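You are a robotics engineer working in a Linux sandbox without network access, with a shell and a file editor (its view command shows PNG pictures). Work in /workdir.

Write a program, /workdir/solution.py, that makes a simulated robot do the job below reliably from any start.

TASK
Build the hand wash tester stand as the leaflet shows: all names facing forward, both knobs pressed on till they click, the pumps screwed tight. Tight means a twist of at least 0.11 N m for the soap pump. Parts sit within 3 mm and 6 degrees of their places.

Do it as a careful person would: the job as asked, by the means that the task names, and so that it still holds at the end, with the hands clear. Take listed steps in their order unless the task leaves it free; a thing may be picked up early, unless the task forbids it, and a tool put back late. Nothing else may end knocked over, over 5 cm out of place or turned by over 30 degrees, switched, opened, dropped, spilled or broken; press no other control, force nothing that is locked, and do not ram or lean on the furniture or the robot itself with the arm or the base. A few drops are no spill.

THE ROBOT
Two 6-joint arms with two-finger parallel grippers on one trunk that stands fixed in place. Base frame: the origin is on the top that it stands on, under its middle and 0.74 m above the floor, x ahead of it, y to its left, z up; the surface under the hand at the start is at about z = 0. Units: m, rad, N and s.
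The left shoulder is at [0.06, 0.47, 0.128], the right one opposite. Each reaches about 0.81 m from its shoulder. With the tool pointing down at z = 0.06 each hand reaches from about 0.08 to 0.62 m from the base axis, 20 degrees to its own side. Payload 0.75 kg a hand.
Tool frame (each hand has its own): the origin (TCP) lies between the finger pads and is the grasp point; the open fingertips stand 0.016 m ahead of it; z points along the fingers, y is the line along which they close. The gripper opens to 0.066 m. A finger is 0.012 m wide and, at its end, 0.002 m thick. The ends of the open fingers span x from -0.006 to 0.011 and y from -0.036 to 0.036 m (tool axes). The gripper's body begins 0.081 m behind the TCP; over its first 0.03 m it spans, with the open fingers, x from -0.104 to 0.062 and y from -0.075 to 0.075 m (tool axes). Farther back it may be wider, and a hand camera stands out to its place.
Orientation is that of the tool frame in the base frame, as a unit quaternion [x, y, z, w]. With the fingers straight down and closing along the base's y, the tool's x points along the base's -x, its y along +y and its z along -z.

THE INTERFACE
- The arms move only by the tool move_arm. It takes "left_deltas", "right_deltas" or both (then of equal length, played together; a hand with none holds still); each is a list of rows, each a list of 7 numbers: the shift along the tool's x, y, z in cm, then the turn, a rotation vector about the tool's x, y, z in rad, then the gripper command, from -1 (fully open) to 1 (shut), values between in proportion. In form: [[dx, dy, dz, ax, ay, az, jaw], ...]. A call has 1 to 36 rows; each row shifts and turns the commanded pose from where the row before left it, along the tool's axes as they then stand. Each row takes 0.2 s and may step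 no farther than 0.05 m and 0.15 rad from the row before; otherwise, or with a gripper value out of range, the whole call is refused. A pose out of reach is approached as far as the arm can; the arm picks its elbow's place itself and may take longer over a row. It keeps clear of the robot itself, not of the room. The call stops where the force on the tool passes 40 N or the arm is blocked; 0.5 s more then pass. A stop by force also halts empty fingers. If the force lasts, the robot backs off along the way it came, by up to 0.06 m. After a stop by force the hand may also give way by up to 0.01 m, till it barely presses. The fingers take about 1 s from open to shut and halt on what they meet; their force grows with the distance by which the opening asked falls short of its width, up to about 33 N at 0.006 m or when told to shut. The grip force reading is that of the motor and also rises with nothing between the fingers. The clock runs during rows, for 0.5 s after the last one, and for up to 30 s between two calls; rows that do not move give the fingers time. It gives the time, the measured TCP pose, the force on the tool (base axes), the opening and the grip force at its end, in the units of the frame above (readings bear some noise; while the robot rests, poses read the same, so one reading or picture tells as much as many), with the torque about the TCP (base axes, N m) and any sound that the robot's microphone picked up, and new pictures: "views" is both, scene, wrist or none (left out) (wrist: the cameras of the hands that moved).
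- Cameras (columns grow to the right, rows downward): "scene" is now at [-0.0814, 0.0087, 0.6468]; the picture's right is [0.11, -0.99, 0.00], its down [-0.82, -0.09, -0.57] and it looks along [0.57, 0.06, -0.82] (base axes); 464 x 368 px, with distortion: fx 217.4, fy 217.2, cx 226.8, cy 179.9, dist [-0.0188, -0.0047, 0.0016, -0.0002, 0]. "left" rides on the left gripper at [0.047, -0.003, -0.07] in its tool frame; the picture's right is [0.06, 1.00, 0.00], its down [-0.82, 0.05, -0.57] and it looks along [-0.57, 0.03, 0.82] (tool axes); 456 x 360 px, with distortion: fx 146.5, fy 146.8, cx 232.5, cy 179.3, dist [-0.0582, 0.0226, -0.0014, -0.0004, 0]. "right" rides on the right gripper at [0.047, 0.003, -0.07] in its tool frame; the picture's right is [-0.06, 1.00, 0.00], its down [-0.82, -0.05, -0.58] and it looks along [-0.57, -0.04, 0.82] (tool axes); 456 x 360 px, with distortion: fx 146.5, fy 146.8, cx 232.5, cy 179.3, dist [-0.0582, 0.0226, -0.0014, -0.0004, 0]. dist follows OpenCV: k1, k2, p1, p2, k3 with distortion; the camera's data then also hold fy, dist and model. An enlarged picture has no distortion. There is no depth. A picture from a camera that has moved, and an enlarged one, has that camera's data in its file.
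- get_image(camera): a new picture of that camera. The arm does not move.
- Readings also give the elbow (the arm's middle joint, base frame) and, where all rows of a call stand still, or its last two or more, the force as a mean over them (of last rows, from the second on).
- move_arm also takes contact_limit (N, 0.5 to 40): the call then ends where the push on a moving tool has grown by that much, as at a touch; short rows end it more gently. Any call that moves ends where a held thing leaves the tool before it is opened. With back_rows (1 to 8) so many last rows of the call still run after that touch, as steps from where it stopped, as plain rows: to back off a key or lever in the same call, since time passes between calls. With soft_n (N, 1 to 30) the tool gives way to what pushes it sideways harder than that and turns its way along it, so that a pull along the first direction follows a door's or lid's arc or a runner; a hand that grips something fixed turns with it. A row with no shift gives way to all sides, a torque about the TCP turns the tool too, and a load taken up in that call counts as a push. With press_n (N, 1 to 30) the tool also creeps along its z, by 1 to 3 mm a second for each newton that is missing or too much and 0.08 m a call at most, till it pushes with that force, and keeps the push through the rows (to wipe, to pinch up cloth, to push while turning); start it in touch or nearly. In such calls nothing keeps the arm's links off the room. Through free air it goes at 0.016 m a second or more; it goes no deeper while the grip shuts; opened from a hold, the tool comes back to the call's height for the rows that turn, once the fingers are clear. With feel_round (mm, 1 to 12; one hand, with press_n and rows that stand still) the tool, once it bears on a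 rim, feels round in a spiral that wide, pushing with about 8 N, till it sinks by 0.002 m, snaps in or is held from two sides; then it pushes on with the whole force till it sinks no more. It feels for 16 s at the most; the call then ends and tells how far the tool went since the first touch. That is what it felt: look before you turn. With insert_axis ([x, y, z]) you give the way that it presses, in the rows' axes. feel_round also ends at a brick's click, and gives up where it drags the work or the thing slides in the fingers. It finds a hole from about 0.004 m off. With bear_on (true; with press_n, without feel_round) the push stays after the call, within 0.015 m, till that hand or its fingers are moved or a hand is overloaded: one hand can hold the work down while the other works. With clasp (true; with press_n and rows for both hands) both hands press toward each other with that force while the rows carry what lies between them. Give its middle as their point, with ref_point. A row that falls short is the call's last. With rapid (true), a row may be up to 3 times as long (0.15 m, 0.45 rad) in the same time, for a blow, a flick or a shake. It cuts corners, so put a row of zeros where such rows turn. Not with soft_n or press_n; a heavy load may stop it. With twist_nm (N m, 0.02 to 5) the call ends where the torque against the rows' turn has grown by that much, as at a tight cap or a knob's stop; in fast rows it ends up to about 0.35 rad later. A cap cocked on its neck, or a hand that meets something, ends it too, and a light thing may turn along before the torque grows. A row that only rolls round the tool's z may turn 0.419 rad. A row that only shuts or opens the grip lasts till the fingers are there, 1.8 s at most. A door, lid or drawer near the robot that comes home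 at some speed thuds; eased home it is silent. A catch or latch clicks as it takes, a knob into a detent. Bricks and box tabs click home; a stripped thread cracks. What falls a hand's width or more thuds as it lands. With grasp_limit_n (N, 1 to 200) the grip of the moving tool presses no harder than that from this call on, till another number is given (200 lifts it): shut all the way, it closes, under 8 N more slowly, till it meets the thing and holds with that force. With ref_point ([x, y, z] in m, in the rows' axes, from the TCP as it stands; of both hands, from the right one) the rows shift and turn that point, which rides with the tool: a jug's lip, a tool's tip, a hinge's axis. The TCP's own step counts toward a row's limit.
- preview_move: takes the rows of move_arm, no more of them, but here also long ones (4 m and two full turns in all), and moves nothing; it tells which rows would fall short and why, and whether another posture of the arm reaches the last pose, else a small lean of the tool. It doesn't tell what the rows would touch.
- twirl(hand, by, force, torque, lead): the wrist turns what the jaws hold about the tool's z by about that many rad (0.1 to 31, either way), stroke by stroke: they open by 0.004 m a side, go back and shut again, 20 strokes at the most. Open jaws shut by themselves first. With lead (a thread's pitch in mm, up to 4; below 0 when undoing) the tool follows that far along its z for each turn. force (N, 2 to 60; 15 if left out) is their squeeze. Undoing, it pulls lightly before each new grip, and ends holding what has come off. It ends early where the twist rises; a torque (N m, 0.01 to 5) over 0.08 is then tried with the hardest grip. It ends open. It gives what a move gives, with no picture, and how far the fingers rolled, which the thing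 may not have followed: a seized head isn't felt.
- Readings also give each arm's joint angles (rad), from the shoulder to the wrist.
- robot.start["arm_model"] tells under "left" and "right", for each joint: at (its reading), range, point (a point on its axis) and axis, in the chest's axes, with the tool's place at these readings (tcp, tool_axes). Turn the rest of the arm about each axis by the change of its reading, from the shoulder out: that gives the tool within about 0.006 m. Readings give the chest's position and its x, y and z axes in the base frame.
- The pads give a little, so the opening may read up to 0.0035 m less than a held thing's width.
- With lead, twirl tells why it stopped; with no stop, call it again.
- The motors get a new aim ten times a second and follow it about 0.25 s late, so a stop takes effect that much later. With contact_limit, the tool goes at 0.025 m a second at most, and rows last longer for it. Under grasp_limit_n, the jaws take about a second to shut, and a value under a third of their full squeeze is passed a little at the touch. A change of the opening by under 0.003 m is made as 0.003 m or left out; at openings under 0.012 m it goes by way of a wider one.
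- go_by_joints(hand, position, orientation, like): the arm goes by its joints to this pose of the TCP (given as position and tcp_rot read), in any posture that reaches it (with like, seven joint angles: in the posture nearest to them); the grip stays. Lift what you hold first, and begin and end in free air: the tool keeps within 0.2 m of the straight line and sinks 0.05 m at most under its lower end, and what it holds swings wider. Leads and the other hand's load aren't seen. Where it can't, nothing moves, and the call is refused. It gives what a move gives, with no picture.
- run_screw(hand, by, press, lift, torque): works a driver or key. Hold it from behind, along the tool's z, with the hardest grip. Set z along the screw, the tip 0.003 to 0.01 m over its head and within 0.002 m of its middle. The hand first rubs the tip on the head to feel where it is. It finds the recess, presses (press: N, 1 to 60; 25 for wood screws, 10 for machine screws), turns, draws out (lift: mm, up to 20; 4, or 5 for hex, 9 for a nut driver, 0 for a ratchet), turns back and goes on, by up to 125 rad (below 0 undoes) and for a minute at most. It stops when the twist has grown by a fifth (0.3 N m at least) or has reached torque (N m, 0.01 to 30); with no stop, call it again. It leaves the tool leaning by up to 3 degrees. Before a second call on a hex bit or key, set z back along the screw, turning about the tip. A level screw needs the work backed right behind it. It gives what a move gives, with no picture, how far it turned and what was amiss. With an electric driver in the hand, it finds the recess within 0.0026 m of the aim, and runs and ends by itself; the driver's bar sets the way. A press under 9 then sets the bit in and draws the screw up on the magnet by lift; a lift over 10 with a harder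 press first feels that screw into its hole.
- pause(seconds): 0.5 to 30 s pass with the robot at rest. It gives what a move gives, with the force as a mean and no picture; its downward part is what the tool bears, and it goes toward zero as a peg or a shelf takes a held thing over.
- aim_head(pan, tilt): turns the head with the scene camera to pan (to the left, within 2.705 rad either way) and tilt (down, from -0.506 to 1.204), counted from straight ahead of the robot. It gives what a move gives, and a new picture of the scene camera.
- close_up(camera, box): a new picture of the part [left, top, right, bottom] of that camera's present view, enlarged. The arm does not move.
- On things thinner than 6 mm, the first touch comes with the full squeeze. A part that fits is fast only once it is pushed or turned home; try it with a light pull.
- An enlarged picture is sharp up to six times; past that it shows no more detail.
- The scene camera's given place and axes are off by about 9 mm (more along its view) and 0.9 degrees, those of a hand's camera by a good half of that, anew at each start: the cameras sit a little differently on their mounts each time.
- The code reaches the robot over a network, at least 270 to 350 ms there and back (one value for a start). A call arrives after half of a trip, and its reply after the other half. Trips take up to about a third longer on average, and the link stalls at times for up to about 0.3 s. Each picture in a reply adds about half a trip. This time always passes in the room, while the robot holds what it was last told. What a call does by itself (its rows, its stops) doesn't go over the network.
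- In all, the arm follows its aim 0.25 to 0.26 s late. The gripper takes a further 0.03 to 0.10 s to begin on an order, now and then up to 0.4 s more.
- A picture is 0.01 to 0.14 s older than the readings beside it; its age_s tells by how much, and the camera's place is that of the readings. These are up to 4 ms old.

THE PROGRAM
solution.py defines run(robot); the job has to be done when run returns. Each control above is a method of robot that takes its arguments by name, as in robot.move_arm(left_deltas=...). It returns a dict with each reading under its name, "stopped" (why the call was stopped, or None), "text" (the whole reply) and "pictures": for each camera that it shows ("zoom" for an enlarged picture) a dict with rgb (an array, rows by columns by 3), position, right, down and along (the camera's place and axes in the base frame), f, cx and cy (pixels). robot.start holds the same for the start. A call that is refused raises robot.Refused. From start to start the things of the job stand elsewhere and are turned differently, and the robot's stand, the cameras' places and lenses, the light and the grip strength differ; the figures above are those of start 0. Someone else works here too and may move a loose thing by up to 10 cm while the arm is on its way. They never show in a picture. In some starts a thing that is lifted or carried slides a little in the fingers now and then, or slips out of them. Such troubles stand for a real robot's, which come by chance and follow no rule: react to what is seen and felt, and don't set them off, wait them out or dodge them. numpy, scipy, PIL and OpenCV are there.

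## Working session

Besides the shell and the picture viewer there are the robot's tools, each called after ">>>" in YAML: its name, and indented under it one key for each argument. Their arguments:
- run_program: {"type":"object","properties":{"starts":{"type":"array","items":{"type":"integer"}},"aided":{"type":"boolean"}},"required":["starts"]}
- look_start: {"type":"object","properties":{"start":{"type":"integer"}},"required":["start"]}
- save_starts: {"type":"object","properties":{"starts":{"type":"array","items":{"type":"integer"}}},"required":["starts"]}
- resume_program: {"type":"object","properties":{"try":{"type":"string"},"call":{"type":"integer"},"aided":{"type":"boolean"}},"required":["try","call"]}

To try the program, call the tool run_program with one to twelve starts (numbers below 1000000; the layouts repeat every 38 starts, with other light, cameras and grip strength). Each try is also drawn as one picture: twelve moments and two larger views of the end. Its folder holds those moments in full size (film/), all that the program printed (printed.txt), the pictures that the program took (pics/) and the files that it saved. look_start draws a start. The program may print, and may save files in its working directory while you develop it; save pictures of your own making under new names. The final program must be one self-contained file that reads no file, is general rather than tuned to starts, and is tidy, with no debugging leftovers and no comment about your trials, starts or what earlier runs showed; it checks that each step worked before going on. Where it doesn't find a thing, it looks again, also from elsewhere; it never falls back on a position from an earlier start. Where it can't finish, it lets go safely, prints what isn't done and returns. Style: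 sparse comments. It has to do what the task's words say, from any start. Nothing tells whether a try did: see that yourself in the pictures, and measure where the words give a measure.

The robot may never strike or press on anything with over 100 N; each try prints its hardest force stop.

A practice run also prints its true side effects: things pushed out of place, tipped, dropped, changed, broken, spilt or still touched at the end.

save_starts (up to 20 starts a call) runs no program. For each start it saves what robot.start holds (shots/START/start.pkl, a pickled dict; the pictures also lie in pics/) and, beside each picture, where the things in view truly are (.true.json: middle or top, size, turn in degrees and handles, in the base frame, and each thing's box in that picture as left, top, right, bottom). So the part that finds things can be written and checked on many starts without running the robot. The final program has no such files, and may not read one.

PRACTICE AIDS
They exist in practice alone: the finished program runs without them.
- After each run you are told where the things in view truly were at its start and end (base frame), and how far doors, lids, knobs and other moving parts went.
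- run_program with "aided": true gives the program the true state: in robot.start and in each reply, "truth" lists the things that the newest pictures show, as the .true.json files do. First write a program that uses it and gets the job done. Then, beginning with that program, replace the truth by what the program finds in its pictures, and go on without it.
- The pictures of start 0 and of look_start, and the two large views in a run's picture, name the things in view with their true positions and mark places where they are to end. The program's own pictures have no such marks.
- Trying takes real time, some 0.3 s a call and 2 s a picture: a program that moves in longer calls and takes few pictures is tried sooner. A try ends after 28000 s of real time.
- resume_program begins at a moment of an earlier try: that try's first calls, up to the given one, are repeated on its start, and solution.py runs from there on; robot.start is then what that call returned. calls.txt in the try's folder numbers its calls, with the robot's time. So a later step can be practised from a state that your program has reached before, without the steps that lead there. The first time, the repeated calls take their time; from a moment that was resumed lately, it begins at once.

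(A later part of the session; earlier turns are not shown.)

```bash
cd /workdir; cat src/35_things.py src/40_room.py src/50_calibration.py
```

```text
# ---------------------------------------------------------------- the things of the job

class Kind:
    """A sort of thing. Sizes are in mm.

    grain: size of the features that it is found by; sides: how often it repeats in a turn (0: round);
    tilts: the angles that it can rest at; faces: the turns that change nothing but the place of its name;
    name_zone: half width, y, lower and upper end of the name.
    """

    def __init__(self, name, shape, tone, grain, sides, tilts=(0,), faces=(np.eye(4),), name_zone=None):
        self.name, self.shape, self.tone, self.grain, self.sides = name, shape, tone, grain, sides
        self.faces, self.name_zone = np.array(faces), name_zone
        self.middle = (shape.corners.min(0) + shape.corners.max(0)) / 2
        self.radius = norm(shape.corners - self.middle, axis=1).max()
        self.rests = [self.resting(spin(X, tilt * DEG)) for tilt in tilts]

    def resting(self, attitude):
        return shift(-np.append(carry(attitude, self.middle)[:2], carry(attitude, self.shape.corners)[:, 2].min())) @ attitude

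    @cached_property
    def tumbles(self):
        """Attitudes that it may end in after a fall."""
        if self.radius > 0.1:
            return [self.resting(spin(Y, a * DEG) @ spin(X, b * DEG)) for a in (0, 7, 14) for b in (-30, 0, 30)]
        turns = circle(8)[:8 // self.sides] if self.sides else [0]
        return [self.resting(spin(X, k * np.pi / 8) @ spin(Z, a)) for k in range(9) for a in (turns if k % 8 else [0])]

    def reach(self, pose):
        """Its radius as seen from above."""
        return norm((self.shape.corners - self.middle) @ pose[:2, :3].T, axis=1).max()

    def handled(self, holds, depth, standoff, entry, hover, balls):
        """It sinks `entry` into its place, from `hover` above, and is held `depth` ahead of the TCP.

        holds: for each height its diameter, or its widths along x and y. Only the first serves to put it in place.
        """
        self.depth, self.standoff, self.entry, self.hover = np.array([depth, standoff, entry, hover]) * MM
        self.holds, self.balls = np.outer(list(holds), Z) * MM, balls
        self.widths, grasps = np.array([np.resize(width, 3) * MM for width in holds.values()]), []
        for hold, width in zip(self.holds, holds.values()):
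            lean, side, ahead = map(np.ravel, np.meshgrid(circle(36), circle(4 if np.ndim(width) else 24), (depth, depth + 3.5)))
            grasps.append(shift((3.5 * X + np.outer(ahead, Z)) * MM) @ spin(Y, np.pi + lean) @ spin(Z, side) @ shift(-hold))
        self.grasps = np.concatenate(grasps)
        return self

    def pinched(self, width, ahead):
        """Adds grasps that close along z, on the rim of the first hold."""
        self.widths[0, 2] = width * MM
        rim = [shift((3.5 * X + ahead * Z) * MM) @ spin(X, way * np.pi / 2) @ spin(Z, circle(24)) for way in (-1, 1)]
        self.grasps = np.concatenate([self.grasps, np.concatenate(rim) @ shift(-self.holds[0])])
        return self

    def hold(self, grasps):
        """Which of the holds lies between the pads."""
        return norm(carry(grasps, self.holds) - self.depth * Z, axis=-1).argmin(-1)

    def width(self, grasps):
        return self.widths[self.hold(grasps), np.abs(grasps[..., 1, :3]).argmax(-1)]


def cage(half_x, half_y, z0, z1, r, n):
    return np.vstack([beads((x, y, z0), (x, y, z1), r, r, n) for x in (-half_x, half_x) for y in {-half_y, half_y}])


BASE = Kind("base", base_shape(), "wood", 6, 1)
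HOLDER = Kind("pump holder", holder_shape(), "wood", 6, 4)
LEAFLET = Kind("leaflet", leaflet_shape(), "white", 15, 1)
BAR_REST = Kind("bar rest", rest_shape(), "wood", 4, 2)
BAR = Kind("bar", bar_shape(), "metal", 4, 2, faces=spin(Z, circle(2))).handled(
    {3.5: (300, 40)}, 10, 55, 17, 40, np.vstack([beads((-144, y, 3.5), (144, y, 3.5), 8, 8, 20) for y in (-13, 13)]))
BAR.rests.insert(0, shift(REST_TOP * MM * Z))
BOTTLE = Kind("bottle", bottle_shape(), None, 5, 4, (0, 90), spin(Z, circle(4)), (13, -21, 38, 62)).handled(
    {56: (42, 42), 84: 22}, 5, 75, 20, 45, np.vstack([cage(12, 12, 11, 60, 13, 5), beads((0, 0, 83), (0, 0, 83), 14, 14, 1)]))
TILE = Kind("tile", tile_shape(), None, 3, 2, (0, 90),
            [flip @ half for flip in (np.eye(4), shift(0.03 * Z) @ spin(Y, np.pi)) for half in spin(Z, circle(2))],
            (11, -6, 18.5, 23.5)).handled(
    {24: (44, 12)}, 9, 50, 12, 35, np.vstack([cage(x, 0, 6, 24, 8, 3) for x in (5, 16)]))
KNOB = Kind("knob", knob_shape(), "black", 3, 0, (0, 90, 180)).handled(
    {10: 20}, 10, 50, 12, 35, beads((0, 0, 9), (0, 0, 9), 13, 13, 1))
PUMP = Kind("pump", pump_shape(), "white", 3, 0, (100, 86), spin(Z, circle(4))).handled(
    {8.5: 30, -32: 4, -54: 4}, 8, 60, 5, 85,
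    np.vstack([beads((0, 0, -63), (0, 0, -8), 4, 7, 8), beads((0, 0, 8), (0, 0, 33), 17, 26, 2)])).pinched(17, 23.5)
PARTS = (BOTTLE, TILE, BAR, KNOB, PUMP)


class Thing:
    def __init__(self, kind, colour=None, seat=None):
        self.kind, self.tone, self.name = kind, colour or kind.tone, f"{colour} {kind.name}" if colour else kind.name
        self.seat = seat
        self.pose = self.nozzle = self.lost_at = None
        self.rest = kind.rests[0]
        self.crooked = self.tumbled = self.placed = self.done = self.sought = False
        self.failures = self.detours = self.aimings = self.wound = self.quality = 0
        self.evidence = np.zeros(len(kind.faces))

    @property
    def shape(self):
        return self.kind.shape if self.nozzle is None else pump_shape(self.nozzle)

    @property
    def middle(self):
        return carry(self.pose, self.kind.middle)

    @property
    def corners(self):
        return carry(self.pose, self.shape.corners)

    @property
    def front_known(self):
        return not self.kind.name_zone or np.diff(np.sort(self.evidence))[-1] >= 1

    @property
    def dropped(self):
        return self.lost_at is not None and self.kind in PARTS

    def adopt(self, trial):
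        self.pose, self.rest, self.crooked, self.tumbled, self.nozzle = trial.pose, trial.rest, trial.crooked, trial.tumbled, None
        self.evidence = -10.0 * ((self.pose @ self.kind.faces)[:, 2, 2] < -0.5) * (not self.dropped)

    def lose(self, where):
        self.pose, self.placed, self.done, self.lost_at = None, False, False, where * [1, 1, 0]

    def settled(self):
        """Its pose, put back exactly on what it rests on."""
        turned = frame(levelled(self.pose @ inv(self.rest))[:3, :3]) @ self.rest
        return self.pose if self.crooked or self.placed else shift((self.middle - carry(turned, self.kind.middle)) * [1, 1, 0]) @ turned


def seat(x, y, z):
    return shift(np.array([x, y, z]) * MM)


def make_things():
    return ([Thing(kind) for kind in (BASE, LEAFLET, HOLDER, BAR_REST)] + [Thing(BAR, seat=seat(0, ROW_Y, BAR_Z))]
            + [Thing(BOTTLE, colour, seat(x, ROW_Y, POCKET_FLOOR)) for colour, x in zip(COLOURS, POCKET_X)]
            + [Thing(TILE, colour, seat(x, SLOT_Y, SLOT_FLOOR)) for colour, x in zip(COLOURS, POCKET_X)]
            + [Thing(KNOB) for _ in POST_X] + [Thing(PUMP) for _ in POCKET_X])


# ---------------------------------------------------------------- keeping clear

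WALL_Y, WALL_X, CRUISE = 0.572, 0.745, 0.12
FIXTURES = [
    Shape(9).drum(52, 0, 45).solids[0],
    block((-0.03, -0.03, 0), (0.03, 0.03, 0.8)),
    block((-0.16, -0.07, 0.55), (0.03, 0.07, 0.8)),
    *[Shape(9).drum(105, 0, 80, at=(60, y)).solids[0] for y in (-470, 470)],
    block((0.17, -1.0, 0), (0.52, -0.462, 0.05)),
    block((0.5, -1.0, 0), (0.75, -0.6, 0.3)),
]
UNSEEN = [block((0, -0.45, 0), (0.7, 0.5, 0.11)),
          Solid([(x, y, z) for y in (-0.3, 0.33) for x, z in ((0.49, 0), (0.64, 0.28), (0.75, 0.28), (0.75, 0))])]
TABLE = np.array([(0.02, -0.47), (0.68, 0.52)])


def clearance(balls, obstacles, cap=0.05, floor=True):
    """The least gap, for each set of balls, to the table, the walls and the obstacles."""
    centres, radii = balls[..., :3], balls[..., 3]
    gaps = np.minimum(WALL_Y - centres[..., 1], WALL_X - centres[..., 0])
    gaps = np.minimum((np.minimum(gaps, centres[..., 2] + 0.003) if floor else gaps) - radii, cap)
    for solid, pose in obstacles:
        corners = carry(pose, solid.corners)
        low, high = corners.min(0), corners.max(0)
        near = centres[..., 2] < high[2] + radii + cap
        for axis in (0, 1):
            near &= np.abs(centres[..., axis] - (low[axis] + high[axis]) / 2) < (high[axis] - low[axis]) / 2 + radii + cap
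        if near.any():
            gaps[near] = np.minimum(gaps[near], solid.gap(carry(inv(pose), centres[near])) - radii[near])
    return gaps.min(-1)


def ramp(arm, a, b, pace=1.0):
    """Evenly spaced joint angles from a to b, one for each row of a move."""
    probe = arm.tool(np.linspace(a, b, 9))
    length = norm(np.diff(probe[:, :3, 3], axis=0), axis=1).max() * 8
    angle = norm(rotvec((inv(probe[:-1]) @ probe[1:])[:, :3, :3]), axis=1).max() * 8
    n = int(max(length / 0.04, angle / 0.135, np.abs(b - a).max() / 0.18) / pace) + 1
    return np.linspace(a, b, n + 1)[1:]


class Room:
    """The robot, the things on its table, and free ways between them."""

    def __init__(self, robot):
        self.link = Link(robot)
        self.head = Camera(self.link, "scene")
        self.arms = [Arm(self.link, "left"), Arm(self.link, "right")]
        self.things, self.unseen = make_things(), UNSEEN
        self.base, self.picture, self.ready = self.things[0], None, False

    def all(self, kind):
        return [thing for thing in self.things if thing.kind is kind]

    def other(self, arm):
        return self.arms[arm is self.arms[0]]

    @property
    def bearer(self):
        return next((arm for arm in self.arms if arm.held), None)

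    def put_base(self, pose):
        self.base.pose = pose
        for thing in self.things:
            if thing.placed:
                thing.pose = None if pose is None else pose @ thing.seat

    def screens(self, *ignored):
        return [(solid, thing.pose) for thing in self.things if thing.pose is not None and thing not in ignored
                for solid in thing.shape.solids]

    def obstacles(self, *ignored):
        return [(solid, np.eye(4)) for solid in FIXTURES + self.unseen] + self.screens(*ignored)

    @staticmethod
    def moving_balls(arm, path):
        balls = arm.balls(path, max(arm.opening, arm.jaw))
        if arm.held:
            balls = np.concatenate([balls, place_balls(arm.tool(path) @ arm.grasp, arm.held.kind.balls)], -2)
        return balls

    def transit_gap(self, arm, path):
        balls, other = self.moving_balls(arm, path), self.other(arm)
        theirs = other.balls(other.q, other.opening)[::2]
        apart = norm(balls[:, ::2, None, :3] - theirs[:, :3], axis=-1) - balls[:, ::2, None, 3] - theirs[:, 3]
        return np.minimum(clearance(balls, self.obstacles(arm.held)), apart.min((1, 2)) - 0.02)

    def route(self, arm, goal, margin):
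        start = arm.q
        ends = np.minimum(self.transit_gap(arm, np.array([start, goal])) - 0.003, margin)

        def free(a, b):
            path = ramp(arm, a, b, 0.35)
            along = [np.abs(path - end).max(1) for end in (start, goal)]
            needed = np.minimum(np.minimum(ends[0] + 0.04 * along[0], ends[1] + 0.04 * along[1]), margin)
            return np.all(self.transit_gap(arm, path) >= needed) and tilt(path) < tilt(np.array([start, goal])) + 0.45

        def tilt(path):
            return between((arm.tool(path) @ arm.grasp)[:, :3, 2], Z).max() if arm.held and arm.held.kind is BOTTLE else 0

        def raised(q):
            lifts = [shift(h * Z + back * unit(arm.shoulder - arm.tool(q)[:3, 3]) * [1, 1, 0])
                     for h, back in ((0.04, 0), (0.08, 0.01), (0.13, 0.04), (0.18, 0.08))]
            ups = arm.solve(np.array(lifts) @ arm.tool(q))
            return [up for up in ups if arm.leeway(up) > 0 and np.abs(up - q).max() < 1.5 and free(q, up)]

        def detour(q):
            height = self.moving_balls(arm, q)[:, 2].min()
            return height + 3 * far * max(CRUISE - height, 0)

        far = norm((arm.tool(start) - arm.tool(goal))[:2, 3]) > 0.06
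        firsts, lasts = [start] + raised(start), [goal] + raised(goal)
        for first, last in sorted(itertools.product(firsts, lasts), key=lambda pair: sum(map(detour, pair))):
            if free(first, last):
                return [first, last, goal]
        rng = np.random.default_rng(0)
        for width in np.linspace(0.1, 0.8, 250):
            first, last = firsts[rng.integers(len(firsts))], lasts[rng.integers(len(lasts))]
            via = first + (last - first) * rng.uniform(0, 1, 6) + rng.normal(0, width, 6) * [0.5, 0.5, 0.7, 1, 1, 1]
            if arm.leeway(via) > 0 and free(first, via) and free(via, last):
                return [first, via, last, goal]
        raise Failed(f"no free way for the {arm.name} arm")

    def travel(self, arm, pose, margin=0.02):
        stops = [arm.q] + self.route(arm, arm.solve(pose), margin)
        path = np.vstack([ramp(arm, a, b) for a, b in zip(stops, stops[1:]) if (a != b).any()] + stops[-1:])[:-1]
        if len(path) > 2:
            path = np.vstack([path[:-1], path[-1] + np.outer([0.4, 0.1, 0], path[-2] - path[-1])])
        arm.follow(path)

    def park(self, *arms):
        for arm in arms or self.arms:
            attitudes = spin(Z, circle(12)) @ frame(arm.origin[:3, :3]) if arm.held else spin(Y, [np.pi])
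            q = arm.solve(shift((0.36, 0.43 * arm.side, 0.29)) @ attitudes)
            ease = np.minimum(np.minimum(arm.leeway(q), 10 * self.transit_gap(arm, q)), 0.3)
            goal = q[np.argmax(ease - 0.03 * np.abs(q - arm.q).max(1))]
            if np.abs(arm.q - goal).max() > 0.15:
                self.travel(arm, arm.tool(goal))


# ---------------------------------------------------------------- calibration

def whitener(covariance, floor):
    return np.linalg.cholesky(inv(covariance + np.diag(np.repeat(floor, 3) ** 2))).T


def finger_sights(view, opening, mount):
    view.fingers = []
    return [Sight(view, shape, "black", Guess(shift(side * opening / 2 * Y)), mount) for side, shape in FINGERS.items()]


def find_mount(arm, views):
    """Where the camera sits on the hand, from the open fingers in its pictures."""
    mount = Guess(arm.nominal_mount, (6, 6, 6, 0.5, 0.5, 0.5))
    sights = [sight for view in views for sight in finger_sights(view, arm.opening, mount)]
    best, width = np.zeros((1, 6)), 1.2
    rng = np.random.default_rng(0)
    for blur in (6, 4, 2.5, 1.5):
        tries = best[rng.integers(len(best), size=500)] + rng.normal(0, width, (500, 6)) * [1, 1, 1, 0, 0, 0]
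        score = sum(s.contrast(s.varied(s.points, mount, tries), blur) for s in sights[:6] if s.choose())
        best, width = tries[np.argsort(-score)[:6]], width * 0.4
        mount.u = best[0]
    fit(sights)
    return mount


def viewpoints(target, distances, count, tilt=1.1, seed=0):
    """Random tool poses whose camera has the target in clear view, beside the fingers."""
    rng = np.random.default_rng(seed)
    lean, roll = rng.uniform(-np.pi, np.pi, (2, count))
    poses = spin(Z, lean) @ spin(Y, np.pi - rng.uniform(0, tilt, count)) @ spin(Z, roll)
    ahead = np.outer(rng.uniform(*distances, count), unit(np.array([-0.12, 0, 1]))) + [0.047, 0, -0.07]
    return shift(target) @ poses @ shift(-ahead)


def calibration_poses(room, arm, target, count):
    poses = viewpoints(target, (0.22, 0.42), 4000)
    q = arm.solve(poses)
    q = q[(arm.leeway(q) > 0.2) & (poses[:, 2, 3] > 0.19) & (np.abs(q[:, 3]) < 1.6)]
    q = q[room.transit_gap(arm, q) > 0.04]
    chosen = [arm.q]
    for _ in range(count):
        apart = norm((q[:, None] - np.array(chosen)) * [2, 2, 1.5, 1, 1.5, 0.5], axis=2).min(1)
        chosen.append(q[np.argmax(apart)])
    return arm.tool(np.array(sorted(chosen[1:], key=lambda q: q[3] + q[5])))


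def adjust(room, base, records, mounts):
    """Solves for the joints' zeros, the cameras' places and the base's pose. Returns each record's misfit."""
    per_arm = np.concatenate([np.array([1, 1, 1, 3, 3, 5]) * DEG, np.repeat([6 * MM, 0.5 * DEG], 3)])
    spread = np.concatenate([per_arm, per_arm, np.array([6, 6, 10]) * MM, np.full(3, 0.7 * DEG),
                             np.array([20, 20, 0.2]) * MM, np.array([0.05, 0.05, 3]) * DEG])
    start = base.pose

    def apply(u):
        x = (u * spread).reshape(-1, 6)
        for arm, zero, twist in zip(room.arms, x[0:4:2], x[1:4:2]):
            arm.zero, arm.mount = zero, nudge(arm.nominal_mount, twist, arm.nominal_mount[:3, 3])
        room.head.error = nudge(np.eye(4), x[4], np.zeros(3))
        base.pose = nudge(start, x[5], start[:3, 3])

    def misfits(u):
        apply(u)
        rows = [weight @ offset(seen.pose, then @ inv(base.pose) @ camera.locate(view).pose, seen.pivot)
                for camera, view, then, seen, weight in records]
        rows += [whitener(seen.covariance, (0.4 * MM, 0.1 * DEG)) @ offset(seen.pose, arm.mount, seen.pivot)
                 for arm, seen in mounts.items()]
        return np.concatenate(rows + [u])

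    result = least_squares(misfits, least_squares(misfits, np.zeros(36), max_nfev=6).x, loss="soft_l1", f_scale=2, max_nfev=12)
    return norm(misfits(result.x)[:6 * len(records)].reshape(-1, 6), axis=1)


def base_record(room, base, camera, view, spread):
    """Measures a camera's pose against the base."""
    rough = Guess(view.pose, spread)
    sight = Sight(view, base.shape, "wood", Guess(base.pose), rough, room.screens(base))
    sight.seek(rough, 6, 3000)
    fit([sight], (5, 3))
    sight.camera = seen = Guess(rough.pose, (30, 30, 30, 10, 10, 10), base.pose[:3, 3])
    fit([sight])
    if sight.share < 0.75 or sight.count < 80:
        return []
    return [(camera, view, base.pose, seen, whitener(0.2 * seen.covariance, (0.25 * MM, 0.08 * DEG)))]


def calibrate(room, base):
    """Looks at the base from many sides and fits the arms' errors. False if the pictures don't agree."""
    corners = carry(base.pose, base.shape.corners)
    records, mounts = base_record(room, base, room.head, room.head.shoot(corners), (3, 3, 3, 0.2, 0.2, 0.2)), {}
    for arm in room.arms:
        views, nominal = [], []
        for pose in calibration_poses(room, arm, base.pose[:3, 3], 9):
            room.travel(arm, pose, 0.035)
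            views.append(arm.shoot())
            nominal.append(offset(arm.nominal_mount, inv(arm.read_pose()) @ views[-1].given, np.zeros(3)))
        room.park(arm)
        arm.nominal_mount = nudge(arm.nominal_mount, np.mean(nominal, 0), np.zeros(3))
        mounts[arm] = find_mount(arm, views)
        arm.mount = mounts[arm].pose
        for view in views:
            records += base_record(room, base, arm, arm.locate(view), (10, 10, 10, 3, 3, 4))
    good = [record for record, misfit in zip(records, adjust(room, base, records, mounts)) if misfit < 7]
    if min(sum(record[0] is arm for record in good) for arm in room.arms) < 7:
        return False
    misfit = adjust(room, base, good, mounts)
    note("calibrated", len(records), misfit.round(1), [(a.zero / DEG, offset(a.nominal_mount, a.mount, a.mount[:3, 3]) / U6) for a in room.arms])
    return True
```

```bash
cd /workdir; cat src/60_search.py
```

```text
# ---------------------------------------------------------------- finding things

def table_grid(step):
    axes = [np.linspace(low, high, 2 * int((high - low) / step) + 3)[1::2] for low, high in TABLE.T]
    return np.array([(x, y, 0) for x in axes[0] for y in axes[1]])


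def sweep(view, thing, rest, centre, radius):
    """For each turn of a thing that rests near `centre`, its best few (score, pose) by its outline."""
    kind, eye = thing.kind, view.pose[:3, 3]
    cell, level = kind.grain / 2 * MM, carry(rest, kind.middle)[2]

    def flat(points):
        xy = eye + (points - eye) * (level - eye[2]) / np.minimum(points[:, 2:] - eye[2], -0.05) - centre
        return (xy[:, 0] + 1j * xy[:, 1]) / cell

    def channels(z, polar=1.0, plain=1.0):
        doubled = z * z / (np.abs(z) + 1e-9)
        return np.stack([polar * z.real, polar * z.imag, plain * doubled.real, plain * doubled.imag], -1).astype(np.float32)

    sides = kind.sides if abs(rest[2, 2]) > 0.9 else 1
    yaws = circle(int(2 * np.pi * kind.reach(rest) / cell / 4 / sides) + 1) / sides if sides else np.zeros(1)
    outlines = []
    for pose in shift(centre) @ spin(Z, yaws) @ rest:
        index, points, out, outline = kind.shape.seen_from(carry(inv(pose), eye))
        at, ahead, outside = (flat(carry(pose, (points + MM * d)[outline])) for d in (0, kind.shape.along[index], out))
        normal = 1j * (ahead - at) / (np.abs(ahead - at) + 1e-9)
        outlines.append((pose, at, normal * np.sign((normal.conj() * (outside - at)).real)))
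    half, slack = int(max(np.abs(at).max() for _, at, _ in outlines)) + 2, int(radius / cell) + 1
    x, y = np.mgrid[-half - slack:half + slack + 1, -half - slack:half + slack + 1] * cell
    uv = view.project(centre + np.stack([x, y, 0 * x + level], -1))
    image = sample(view.tone(thing.tone), uv)
    fall = -ndimage.gaussian_filter(image, 1.3, (1, 0)) - 1j * ndimage.gaussian_filter(image, 1.3, (0, 1))
    plain = (1 + REVERSED.get(thing.tone, -1)) / 2
    field = channels(fall / (np.abs(fall) + 0.06 - 0.04 * plain) * view.inside(uv), 1 - plain, plain)
    found = []
    for pose, at, normal in outlines:
        template = np.zeros((2 * half + 1, 2 * half + 1, 4), np.float32)
        np.add.at(template, (np.rint(at.real).astype(int) + half, np.rint(at.imag).astype(int) + half), channels(normal))
        scores = cv2.matchTemplate(field, template, cv2.TM_CCORR)
        for _ in range(1 if kind.sides else 2 if sides else 6):
            _, score, _, (j, i) = cv2.minMaxLoc(scores)
            found.append((score / len(at), shift(cell * np.array([i - slack, j - slack, 0])) @ pose))
            cv2.circle(scores, (j, i), 10, -np.inf, -1)
    return found


def places_for(room, thing):
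    """Where to search for a thing: (rest, centre, radius, bonus)."""
    kind, holder, places = thing.kind, room.all(HOLDER)[0], []
    for k, rest in enumerate(kind.rests + (kind.tumbles if thing.dropped else [])):
        usual = k < len(kind.rests)
        radius = np.clip(kind.grain * MM * 0.8 / np.ptp(carry(rest, kind.shape.points)[:, 2]), 0.03, 0.1)
        places += [(rest, centre, radius, 0.08 * (k == 0) if usual else -0.04) for centre in table_grid(2 * radius)
                   if usual or thing.tone in COLOURS or norm(centre - thing.lost_at) < 0.1 + radius]
    if thing.dropped and kind is not PUMP:
        seats = [other.seat for other in room.all(kind)] if kind.sides else free_seats(room, thing)[::24]
        places += [(shift(pose[2, 3] * Z), levelled(room.base.pose @ pose)[:3, 3], 0.003, 0.3) for pose in seats]
    if kind is PUMP and holder.pose is not None:
        places += [(shift(HOLDER_TOP * MM * Z), carry(levelled(holder.pose), (x, y, 0)), 0.025, 0.3)
                   for x, y in itertools.product((-0.052, 0, 0.052), repeat=2)]
    return places


def candidates(room, views, thing):
    """Where the thing might be, the likeliest first: (score, pose, rest, view)."""
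    key, known = (thing.kind, thing.tone, str(thing.lost_at)), views[0].maps
    if key not in known:
        found, spread = [], np.random.default_rng(0).uniform(-1.1, 1.1, (1, 1500, 3)) * [1, 1, 0]
        for rest, centre, radius, bonus in places_for(room, thing):
            patch = centre + carry(rest, thing.kind.middle) + spread * radius
            left = np.ones(patch.shape[:2], bool)
            for view in sorted(views, key=lambda view: -view.inside(view.project(patch), 10).sum()):
                uv = view.project(patch)
                likely = left & view.inside(uv) & ((sample(view.tone(thing.tone), uv) > 0.5) | (thing.tone in REVERSED))
                likely[likely] = ~explained(room, thing, patch[likely], view.pose[:3, 3])
                left &= ~view.inside(uv, 10)
                if likely.sum() > 2 and between(centre - view.pose[:3, 3], -Z) < 1.05:
                    found += [(score + bonus, pose, rest, view)
                              for score, pose in sweep(view, thing, rest, centre, radius) if score + bonus / 3 > 0.19]
        known[key] = sorted(found, key=lambda option: -option[0])
    return known[key]


def explained(room, thing, points, eye):
    """Which points are in line with a known thing of the same colour."""
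    alike = room.screens(thing, *(other for other in room.things if other.tone != thing.tone or other.kind not in PARTS))
    return hidden(points + 0.2 * unit(points - eye), eye, alike)


def surfaced(room, thing, pose, eye):
    """The pose brought toward the eye till it is free of all known things."""
    poses = shift(np.outer(np.arange(0, 0.13, 0.003), unit(eye - carry(pose, thing.kind.middle)))) @ pose
    gaps = clearance(place_balls(poses, thing.kind.balls * [1, 1, 1, 0.45]), room.screens(thing), 0.002, floor=False)
    return poses[np.argmax(gaps > 0)]


def lumps(kind, pose):
    """Points well inside a thing."""
    return carry(pose, np.vstack([(s.centre + s.corners[::len(s.corners) // 8]) / 2 for s in kind.shape.solids]))


def sight_of(room, thing, view, slack):
    """Fits a resting thing that may be `slack` mm off. The sight's `quality` tells how well it fits."""
    kind, pose = thing.kind, thing.settled()
    pivot = carry(pose, kind.holds[0] if kind is PUMP else kind.middle)  # a pump rocks on its collar
    turning = slack * MM / kind.reach(pose) / DEG * bool(kind.sides or abs(pose[2, 2]) < 0.9)
    tipping = 6 if thing.crooked or kind is PUMP else 0.4
    if thing.tumbled:
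        ray = unit(view.pose[:3, 3] - pivot)
        guess = Guess(pose, [slack + 1, slack + 1, 7] + [min(0.4 / kind.radius, 13)] * 3, pivot, turn(unit(np.cross(Z, ray)) * between(Z, ray)))
    else:
        guess = Guess(pose, (slack, slack, 2.5 if thing.crooked else 1.1, tipping, tipping, turning), pivot)
    sight = Sight(view, thing.shape, thing.tone, guess, screens=room.screens(thing, *room.all(BAR_REST)))
    sight.seek(guess, kind.grain, 800)
    sight = fit_from_many(sight, 16 if thing.crooked or thing.tone in REVERSED else 5)
    sight.quality = sight.share * min(sight.cover / 0.5, sight.count / 20, 1)
    inner = lumps(kind, np.eye(4))
    inner = inner[sight.shows(inner)]
    if thing.tone not in REVERSED:
        sight.quality *= min(np.sum(sample(sight.tone, sight.pixels(inner)[None])) / len(inner) / 0.4, 1) if len(inner) else 0
    return sight


def read_name(thing, sight):
    """Adds to the evidence on which face bears the name: print is rough, a blank face is smooth."""
    half, y, low, high = thing.kind.name_zone
    z, x = np.mgrid[low:high:0.5, -half:half:0.5]
    for k, face in enumerate(thing.kind.faces):
        points = carry(face, np.stack([x, 0 * x + y, z], -1) * MM)
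        pose, uv = sight.thing.pose @ face, sight.pixels(points)
        facing = -unit(sight.camera.pose[:3, 3] - carry(sight.thing.pose, points.mean((0, 1)))) @ pose[:3, 1]
        sharpness = abs(np.linalg.det([uv[0, 2] - uv[0, 0], uv[2, 0] - uv[0, 0]])) / norm(uv[2, 0] - uv[0, 0])
        if facing > 0.25 and sharpness > 0.6 and sight.shows(points[::3, ::3].reshape(-1, 3)).all():
            shade = sample(sight.view.rgb.mean(2), uv)
            strokes = ndimage.gaussian_filter(shade, (2.5, 1)) - ndimage.gaussian_filter(shade, (2.5, 3.5))
            rough = np.percentile(np.abs(strokes), 80) / shade.mean() + 1e-6
            if thing.kind is BOTTLE and cv2.resize(sample(sight.tone, uv), (2, 2), interpolation=cv2.INTER_AREA).max() > 0.6:
                rough = 1e-6  # a label would cover the colour
            note("  face", k, facing, sharpness, rough)
            thing.evidence[k] += np.clip(2 * np.log(rough / 0.034), -1, 1.5) * min(2.5 * facing * sharpness, 2)


def find_nozzle(thing, sight):
    scores = {}
    for angle in circle(36):
        trial = Sight(sight.view, pump_shape(angle), "white", sight.thing, sight.camera, sight.screens)
        if carry(sight.thing.pose, trial.shape.solids[-1].corners)[:, 2].min() > -0.004 and trial.choose():
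            trial.match(1.2)
            close = np.clip(1.5 - np.abs(trial.misses(trial.uv)) / np.maximum(1.2 * trial.scale, 1.5), 0, 1)
            scores[angle] = np.sum(np.where(trial.outline, trial.weight * close - 0.45, 2.3 * trial.weight * close - 0.3))
            scores[angle] += 2 * (angle == thing.nozzle)
    thing.nozzle = max(scores, key=scores.get, default=None)


def measure(room, thing, view, slack):
    """Updates a thing from a view, if it is about where it was."""
    sight = sight_of(room, thing, view, slack)
    note("measure", thing.name, sight.quality, sight.cover, offset(thing.pose, sight.thing.pose, thing.middle) / U6, show=[sight])
    if sight.quality < {"white": 0.5, "black": 0.75}.get(thing.tone, 0.55):
        return False
    thing.pose, thing.quality = sight.thing.pose, sight.quality
    if thing.kind.name_zone:
        read_name(thing, sight)
    if thing.kind is PUMP:
        find_nozzle(thing, sight)
    return True


def trials(room, thing, views):
    """Copies of the thing at its likeliest places, a few for each sort of attitude: (score, copy, view)."""
    kind, others, sorts = thing.kind, room.screens(thing, *room.all(BAR_REST)), {}
    solids = [(solid, np.eye(4)) for solid in FIXTURES] + ([] if thing.dropped else others)
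    for score, pose, rest, view in candidates(room, views, thing):
        trial, eye, inner = copy(thing), view.pose[:3, 3], lumps(kind, pose)
        trial.pose, trial.rest, trial.nozzle = pose, rest, None
        trial.tumbled = any(rest is tumble for tumble in kind.tumbles)
        tried = sorts.setdefault((trial.tumbled, round(rest[2, 2])), [])
        if (len(tried) >= 6 or any(norm(inner[:, None] - t, axis=2).min(1).max() < 0.26 * kind.reach(pose) for t in tried)
                or any(solid.gap(carry(inv(at), inner[:8])).min() < 0 for solid, at in solids)
                or explained(room, thing, inner, eye).mean() > 0.5):
            continue
        if thing.dropped and trial.corners[:, 2].min() < 0.005:
            trial.pose = surfaced(room, thing, pose, eye)
            trial.tumbled |= (trial.pose - pose)[2, 3] > 0.005
        trial.crooked = trial.tumbled or kind is PUMP and rest[2, 2] > 0.9
        if hidden(lumps(kind, trial.pose), eye, others).mean() < 0.7:
            tried.append(inner)
            yield score, trial, view


def spot(room, thing, camera, views):
    """Finds a thing in views from where the camera now is, and confirms it in a close-up. Returns the rival fits."""
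    fits = []
    for score, trial, view in trials(room, thing, views):
        sight = sight_of(room, trial, view, thing.kind.grain)
        trial.pose = sight.thing.pose
        fits.append((sight.quality + score * (0.3 if thing.dropped else 1) - 0.15 * trial.tumbled, trial, sight))
    fits = [(trial, sight) for _, trial, sight in sorted(fits, key=lambda f: -f[0]) if sight.quality > 0.45 + 0.15 * trial.tumbled]
    note("spot", thing.name, [(round(float(s.quality), 2), int(t.tumbled)) for t, s in fits[:3]])
    for trial, _ in fits[:2]:
        thing.adopt(trial)
        if measure(room, thing, camera.shoot(thing.corners), 2):
            return [(rival, sight) for rival, sight in fits if norm(rival.middle - thing.middle) < 0.05][:12]
    thing.pose = None
    return []


def decide(room, thing, rivals, view):
    """One view leaves the pose of a fallen thing in doubt: takes the fit that also holds in a second one."""
    thing.pose = None
    for trial, first in rivals:
        second = sight_of(room, trial, view, 4)
        first.thing = second.thing
        fit([first, second])
        trial.pose, trial.quality = second.thing.pose, first.share * second.share * min(second.count / 20, 1) - 0.15 * trial.tumbled
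    thing.adopt(max((trial for trial, _ in rivals), key=lambda trial: trial.quality))
    note("decided", thing.name, thing.tumbled, sorted(round(float(t.quality), 2) for t, _ in rivals)[-4:], thing.middle / MM, thing.pose[2, :3])
    thing.tumbled = False


def spot_all(room, things, camera, views):
    """What is found but fits poorly, or seems to have fallen, has to stand a second look, from elsewhere."""
    for thing, rivals in [(thing, spot(room, thing, camera, views)) for thing in things]:
        if rivals and (thing.quality < 0.7 or thing.tumbled):
            def worth(eyes):
                clear = np.mean([~hidden(p, eyes, room.screens(thing)) for p in lumps(thing.kind, thing.pose)[::3]], 0)
                return clear + np.minimum(between(eyes - thing.middle, views[0].pose[:3, 3] - thing.middle), 0.6)

            with suppress(Failed):
                look_closely(room, thing, worth, thing.failures, rivals if thing.dropped else ())


def survey(room, things):
    """Looks for things all over the table with the scene camera."""
    room.park()
    xs, ys = ((0.02, 0.3), (0.28, 0.68)), ((-0.48, -0.14), (-0.17, 0.17), (0.14, 0.52))
    views = [room.head.shoot(np.array(list(itertools.product(x, y, (0, 0.05)))), 0) for x in xs for y in ys]
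    spot_all(room, things, room.head, views)


def best_viewpoint(room, target, distances, worth, seed=0):
    """The arm and the free pose from which its camera sees the target, by the worth of the camera's place."""
    poses, options = viewpoints(target, distances, 1500, seed=seed), []
    for arm in room.arms:
        q, eyes = arm.solve(poses), (poses @ arm.mount)[:, :3, 3]
        merit = np.where((arm.leeway(q) > 0.05) & (poses[:, 2, 3] > 0.1), worth(eyes), -9)
        merit -= 0.04 * np.abs(q - arm.q).max(1) + 0.2 * np.maximum(np.abs(q[:, 3]) - 1.2, 0)
        best = np.argsort(-merit)[:120]
        best = best[(merit[best] > -5) & (room.transit_gap(arm, q[best]) > 0.03)]
        options += [(merit[k], arm, poses[k]) for k in best[:1]]
    if not options:
        raise Failed("no hand can get a view of that place")
    return max(options, key=lambda option: option[0])[1:]


def visit(room, arm, pose):
    room.park(room.other(arm))
    room.travel(arm, pose)


def look_closely(room, thing, worth, seed, rivals=()):
    arm, pose = best_viewpoint(room, thing.middle, (0.17, 0.4), lambda eyes: worth(eyes) - norm(eyes - thing.middle, axis=1), seed)
    visit(room, arm, pose)
    view = arm.shoot(thing.corners, 20 if rivals else 8)
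    if rivals:
        decide(room, thing, rivals, view)
    if not measure(room, thing, view, 4):
        raise Lost(thing)


def explore(room, things, looks):
    """Searches with the hands' cameras, first where a thing was lost and where the scene camera can't see."""
    points, rng = table_grid(0.02) + 0.01 * Z, np.random.default_rng(looks)
    need = 0.03 + hidden(points, room.head.eye()[:3, 3], room.screens())
    need *= clearance(np.append(points, 0 * points[:, :1], 1)[:, None], room.obstacles(), floor=False) > 0.008
    need += sum(2 * np.exp(-(norm(points - thing.lost_at, axis=1) / 0.09) ** 2)
                for thing in things if thing.pose is None and thing.lost_at is not None)
    need *= np.min([norm(points - arm.shoulder, axis=1) for arm in room.arms], 0) < 0.68
    close = norm(points[:, None] - points, axis=2) < 0.09
    for look in range(looks):
        missing = [thing for thing in things if thing.pose is None]
        if not missing:
            return
        zone = close[np.argmax(close @ need)]
        target, toward = np.average(points[zone], 0, need[zone] + 1e-9), unit(Z + rng.normal(0, 0.2, 3))
        try:
            arm, pose = best_viewpoint(room, target, (0.25, 0.33), lambda eyes: unit(eyes - target) @ toward, look)
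            visit(room, arm, pose)
            view = arm.shoot(points[zone], 25)
            spot_all(room, missing, arm, [view])
            need[view.inside(view.project(points), 20) & ~hidden(points, view.pose[:3, 3], room.screens())] *= 0.1
        except Failed as failure:
            print(failure)
        need[zone] *= 0.4


def read_faces(room, thing):
    """Looks at the faces that may bear the name."""
    for look in range(3):
        if thing.front_known:
            break
        faces = (thing.pose @ thing.kind.faces)[thing.evidence > thing.evidence.max() - 1]
        half, y, low, _ = np.array(thing.kind.name_zone) * MM

        def worth(eyes):
            clear = [~np.any([hidden(carry(face, [1.3 * x, y, low]), eyes, room.screens(thing)) for x in (-half, half)], 0)
                     * np.clip(-4 * unit(eyes - carry(face, [0, y, low])) @ face[:3, 1] - 1.2, 0, 1) for face in faces]
            return np.minimum(np.sum(clear, 0), len(faces) - 1)

        look_closely(room, thing, worth, look)


def find_front(room, thing):
    read_faces(room, thing)
    if thing.kind.name_zone and thing.front_known:
        face = thing.kind.faces[np.argmax(thing.evidence)]
        thing.pose, thing.rest, thing.evidence = thing.pose @ face, thing.rest @ face, 1.5 * (np.arange(len(thing.evidence)) == 0)


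def find_leaflet(room):
    guess = Guess(shift(0.52 * X), (15, 50, 0, 0, 0, 3))
    sight = Sight(room.head.shoot(), LEAFLET.shape, "white", guess)
    sight.reversed = -1
    sight.seek(guess, LEAFLET.grain, 3000)
    fit([sight], (8, 5))
    note("leaflet", sight.share, guess.pose[:3, 3] * 1000, show=[sight])
    room.all(LEAFLET)[0].pose = guess.pose


def fit_stand(room, view, pose, slack=2.5, screens=()):
    """Fits the base with all that is on it: its pose, and how many edge samples were found and expected."""
    room.put_base(levelled(pose))
    guess = Guess(room.base.pose, (slack, slack, 1.2, 0.4, 0.4, slack / 3), room.base.middle)
    sights = [Sight(view, Shape(thing.shape.step).join(thing.shape, inv(guess.pose) @ thing.pose), thing.tone, guess,
                    screens=room.screens(thing) + list(screens))
              for thing in room.things if thing is room.base or thing.placed and thing.kind.sides]
    if slack > 3:
        sights[0].seek(guess, slack, 800)
    fit(sights, (4, 2.5, 1.5, 1))
    found, expected = sum(s.count for s in sights), sum(s.outline.sum() for s in sights)
    note("base", found / max(expected, 1), found, offset(pose, guess.pose, view.pose[:3, 3] * [1, 1, 0]) / U6, np.sqrt(np.diag(guess.covariance)) / U6, show=sights)
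    room.put_base(pose)
    return guess.pose, found, expected


def see_base(room, view, screens=(), slack=2.5):
    """Updates the base's pose, if the view shows enough of it. False if it isn't there."""
    pose, found, expected = fit_stand(room, view, room.base.pose, slack, screens)
    if found > max(0.55 * expected, 40):
        room.put_base(pose)
    return found > 0.55 * (expected - 50)


def find_base(room):
    room.put_base(None)
    view, tried, fits = room.head.shoot(), [], []
    for _, pose, _, _ in candidates(room, [view], room.base):
        corners = carry(pose, BASE.shape.corners)
        if len(tried) < 8 and all(np.abs(corners - other).max() > 0.025 for other in tried):
            tried.append(corners)
            fits.append(fit_stand(room, view, pose, 6))
    for pose, _, _ in sorted(fits, key=lambda f: -f[1] / (f[2] + 20))[:2]:
        room.put_base(pose)
        if see_base(room, room.head.shoot(room.base.corners)):
            return room.put_base(levelled(room.base.pose))
    room.put_base(None)
    raise Failed("the base is nowhere to be seen")


def check_base(room):
    room.park()
    view = room.head.shoot()
    if room.base.pose is None or not see_base(room, view, slack=5):
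        find_base(room)
    return view


def count_pumps(room):
    """A neck that shows its colour bears no pump; any other does."""
    for bottle in room.all(BOTTLE):
        rim = carry(bottle.pose, (NECK_TOP * Z + 8 * spin(Z, circle(12))[:, :3, 0]) * MM)
        bare = sample(room.picture.tone(bottle.tone), room.picture.project(rim)[None]).mean() > 0.06
        booked = [pump for pump in room.all(PUMP) if pump.placed and norm((pump.seat - bottle.seat)[:2, 3]) < 0.01]
        missing = sorted((pump for pump in room.all(PUMP) if pump.pose is None), key=lambda pump: pump.sought)
        for pump in (booked if bare else [] if booked else missing[:1]):
            pump.seat = shift((*bottle.seat[:2, 3], THREAD_TOP * MM))
            pump.pose, pump.placed, pump.crooked, pump.wound = room.base.pose @ pump.seat, True, True, 0
            if bare:
                pump.lose(pump.middle)
            note("neck", bottle.name, bare)


def refresh(room, wanted):
    """Checks that the loose things are where they were, and looks for the ones that aren't."""
    before, room.picture = room.picture, check_base(room)
    if wanted.kind is PUMP:
        count_pumps(room)
    loose = [thing for thing in room.things if not thing.placed and thing.kind not in (BASE, LEAFLET, BAR_REST)]
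    for thing in loose if before else ():
        if thing.pose is None or hidden(thing.corners, room.head.eye()[:3, 3], room.screens(thing)).mean() > 0.6:
            continue
        uv = room.picture.project(thing.corners)
        patch = np.stack(np.meshgrid(*np.linspace(uv.min(0) - 2, uv.max(0) + 2, 30).T), -1)
        alike = np.corrcoef([sample(view.rgb, patch).ravel() for view in (before, room.picture)])[0, 1]
        if not alike > 0.9 and not measure(room, thing, room.head.shoot(thing.corners), 5):
            thing.lose(thing.middle)
    missing = [thing for thing in loose if thing.pose is None]
    if any(not thing.sought or thing is wanted for thing in missing):
        survey(room, missing)
        room.unseen = []
        explore(room, missing, 4 + 4 * wanted.failures * (wanted.pose is None))
    for thing in loose:
        thing.sought = thing.pose is None
    bar, rest = room.all(BAR) + room.all(BAR_REST)
    if rest.pose is None and bar.pose is not None:
        rest.pose = levelled(bar.pose)
```

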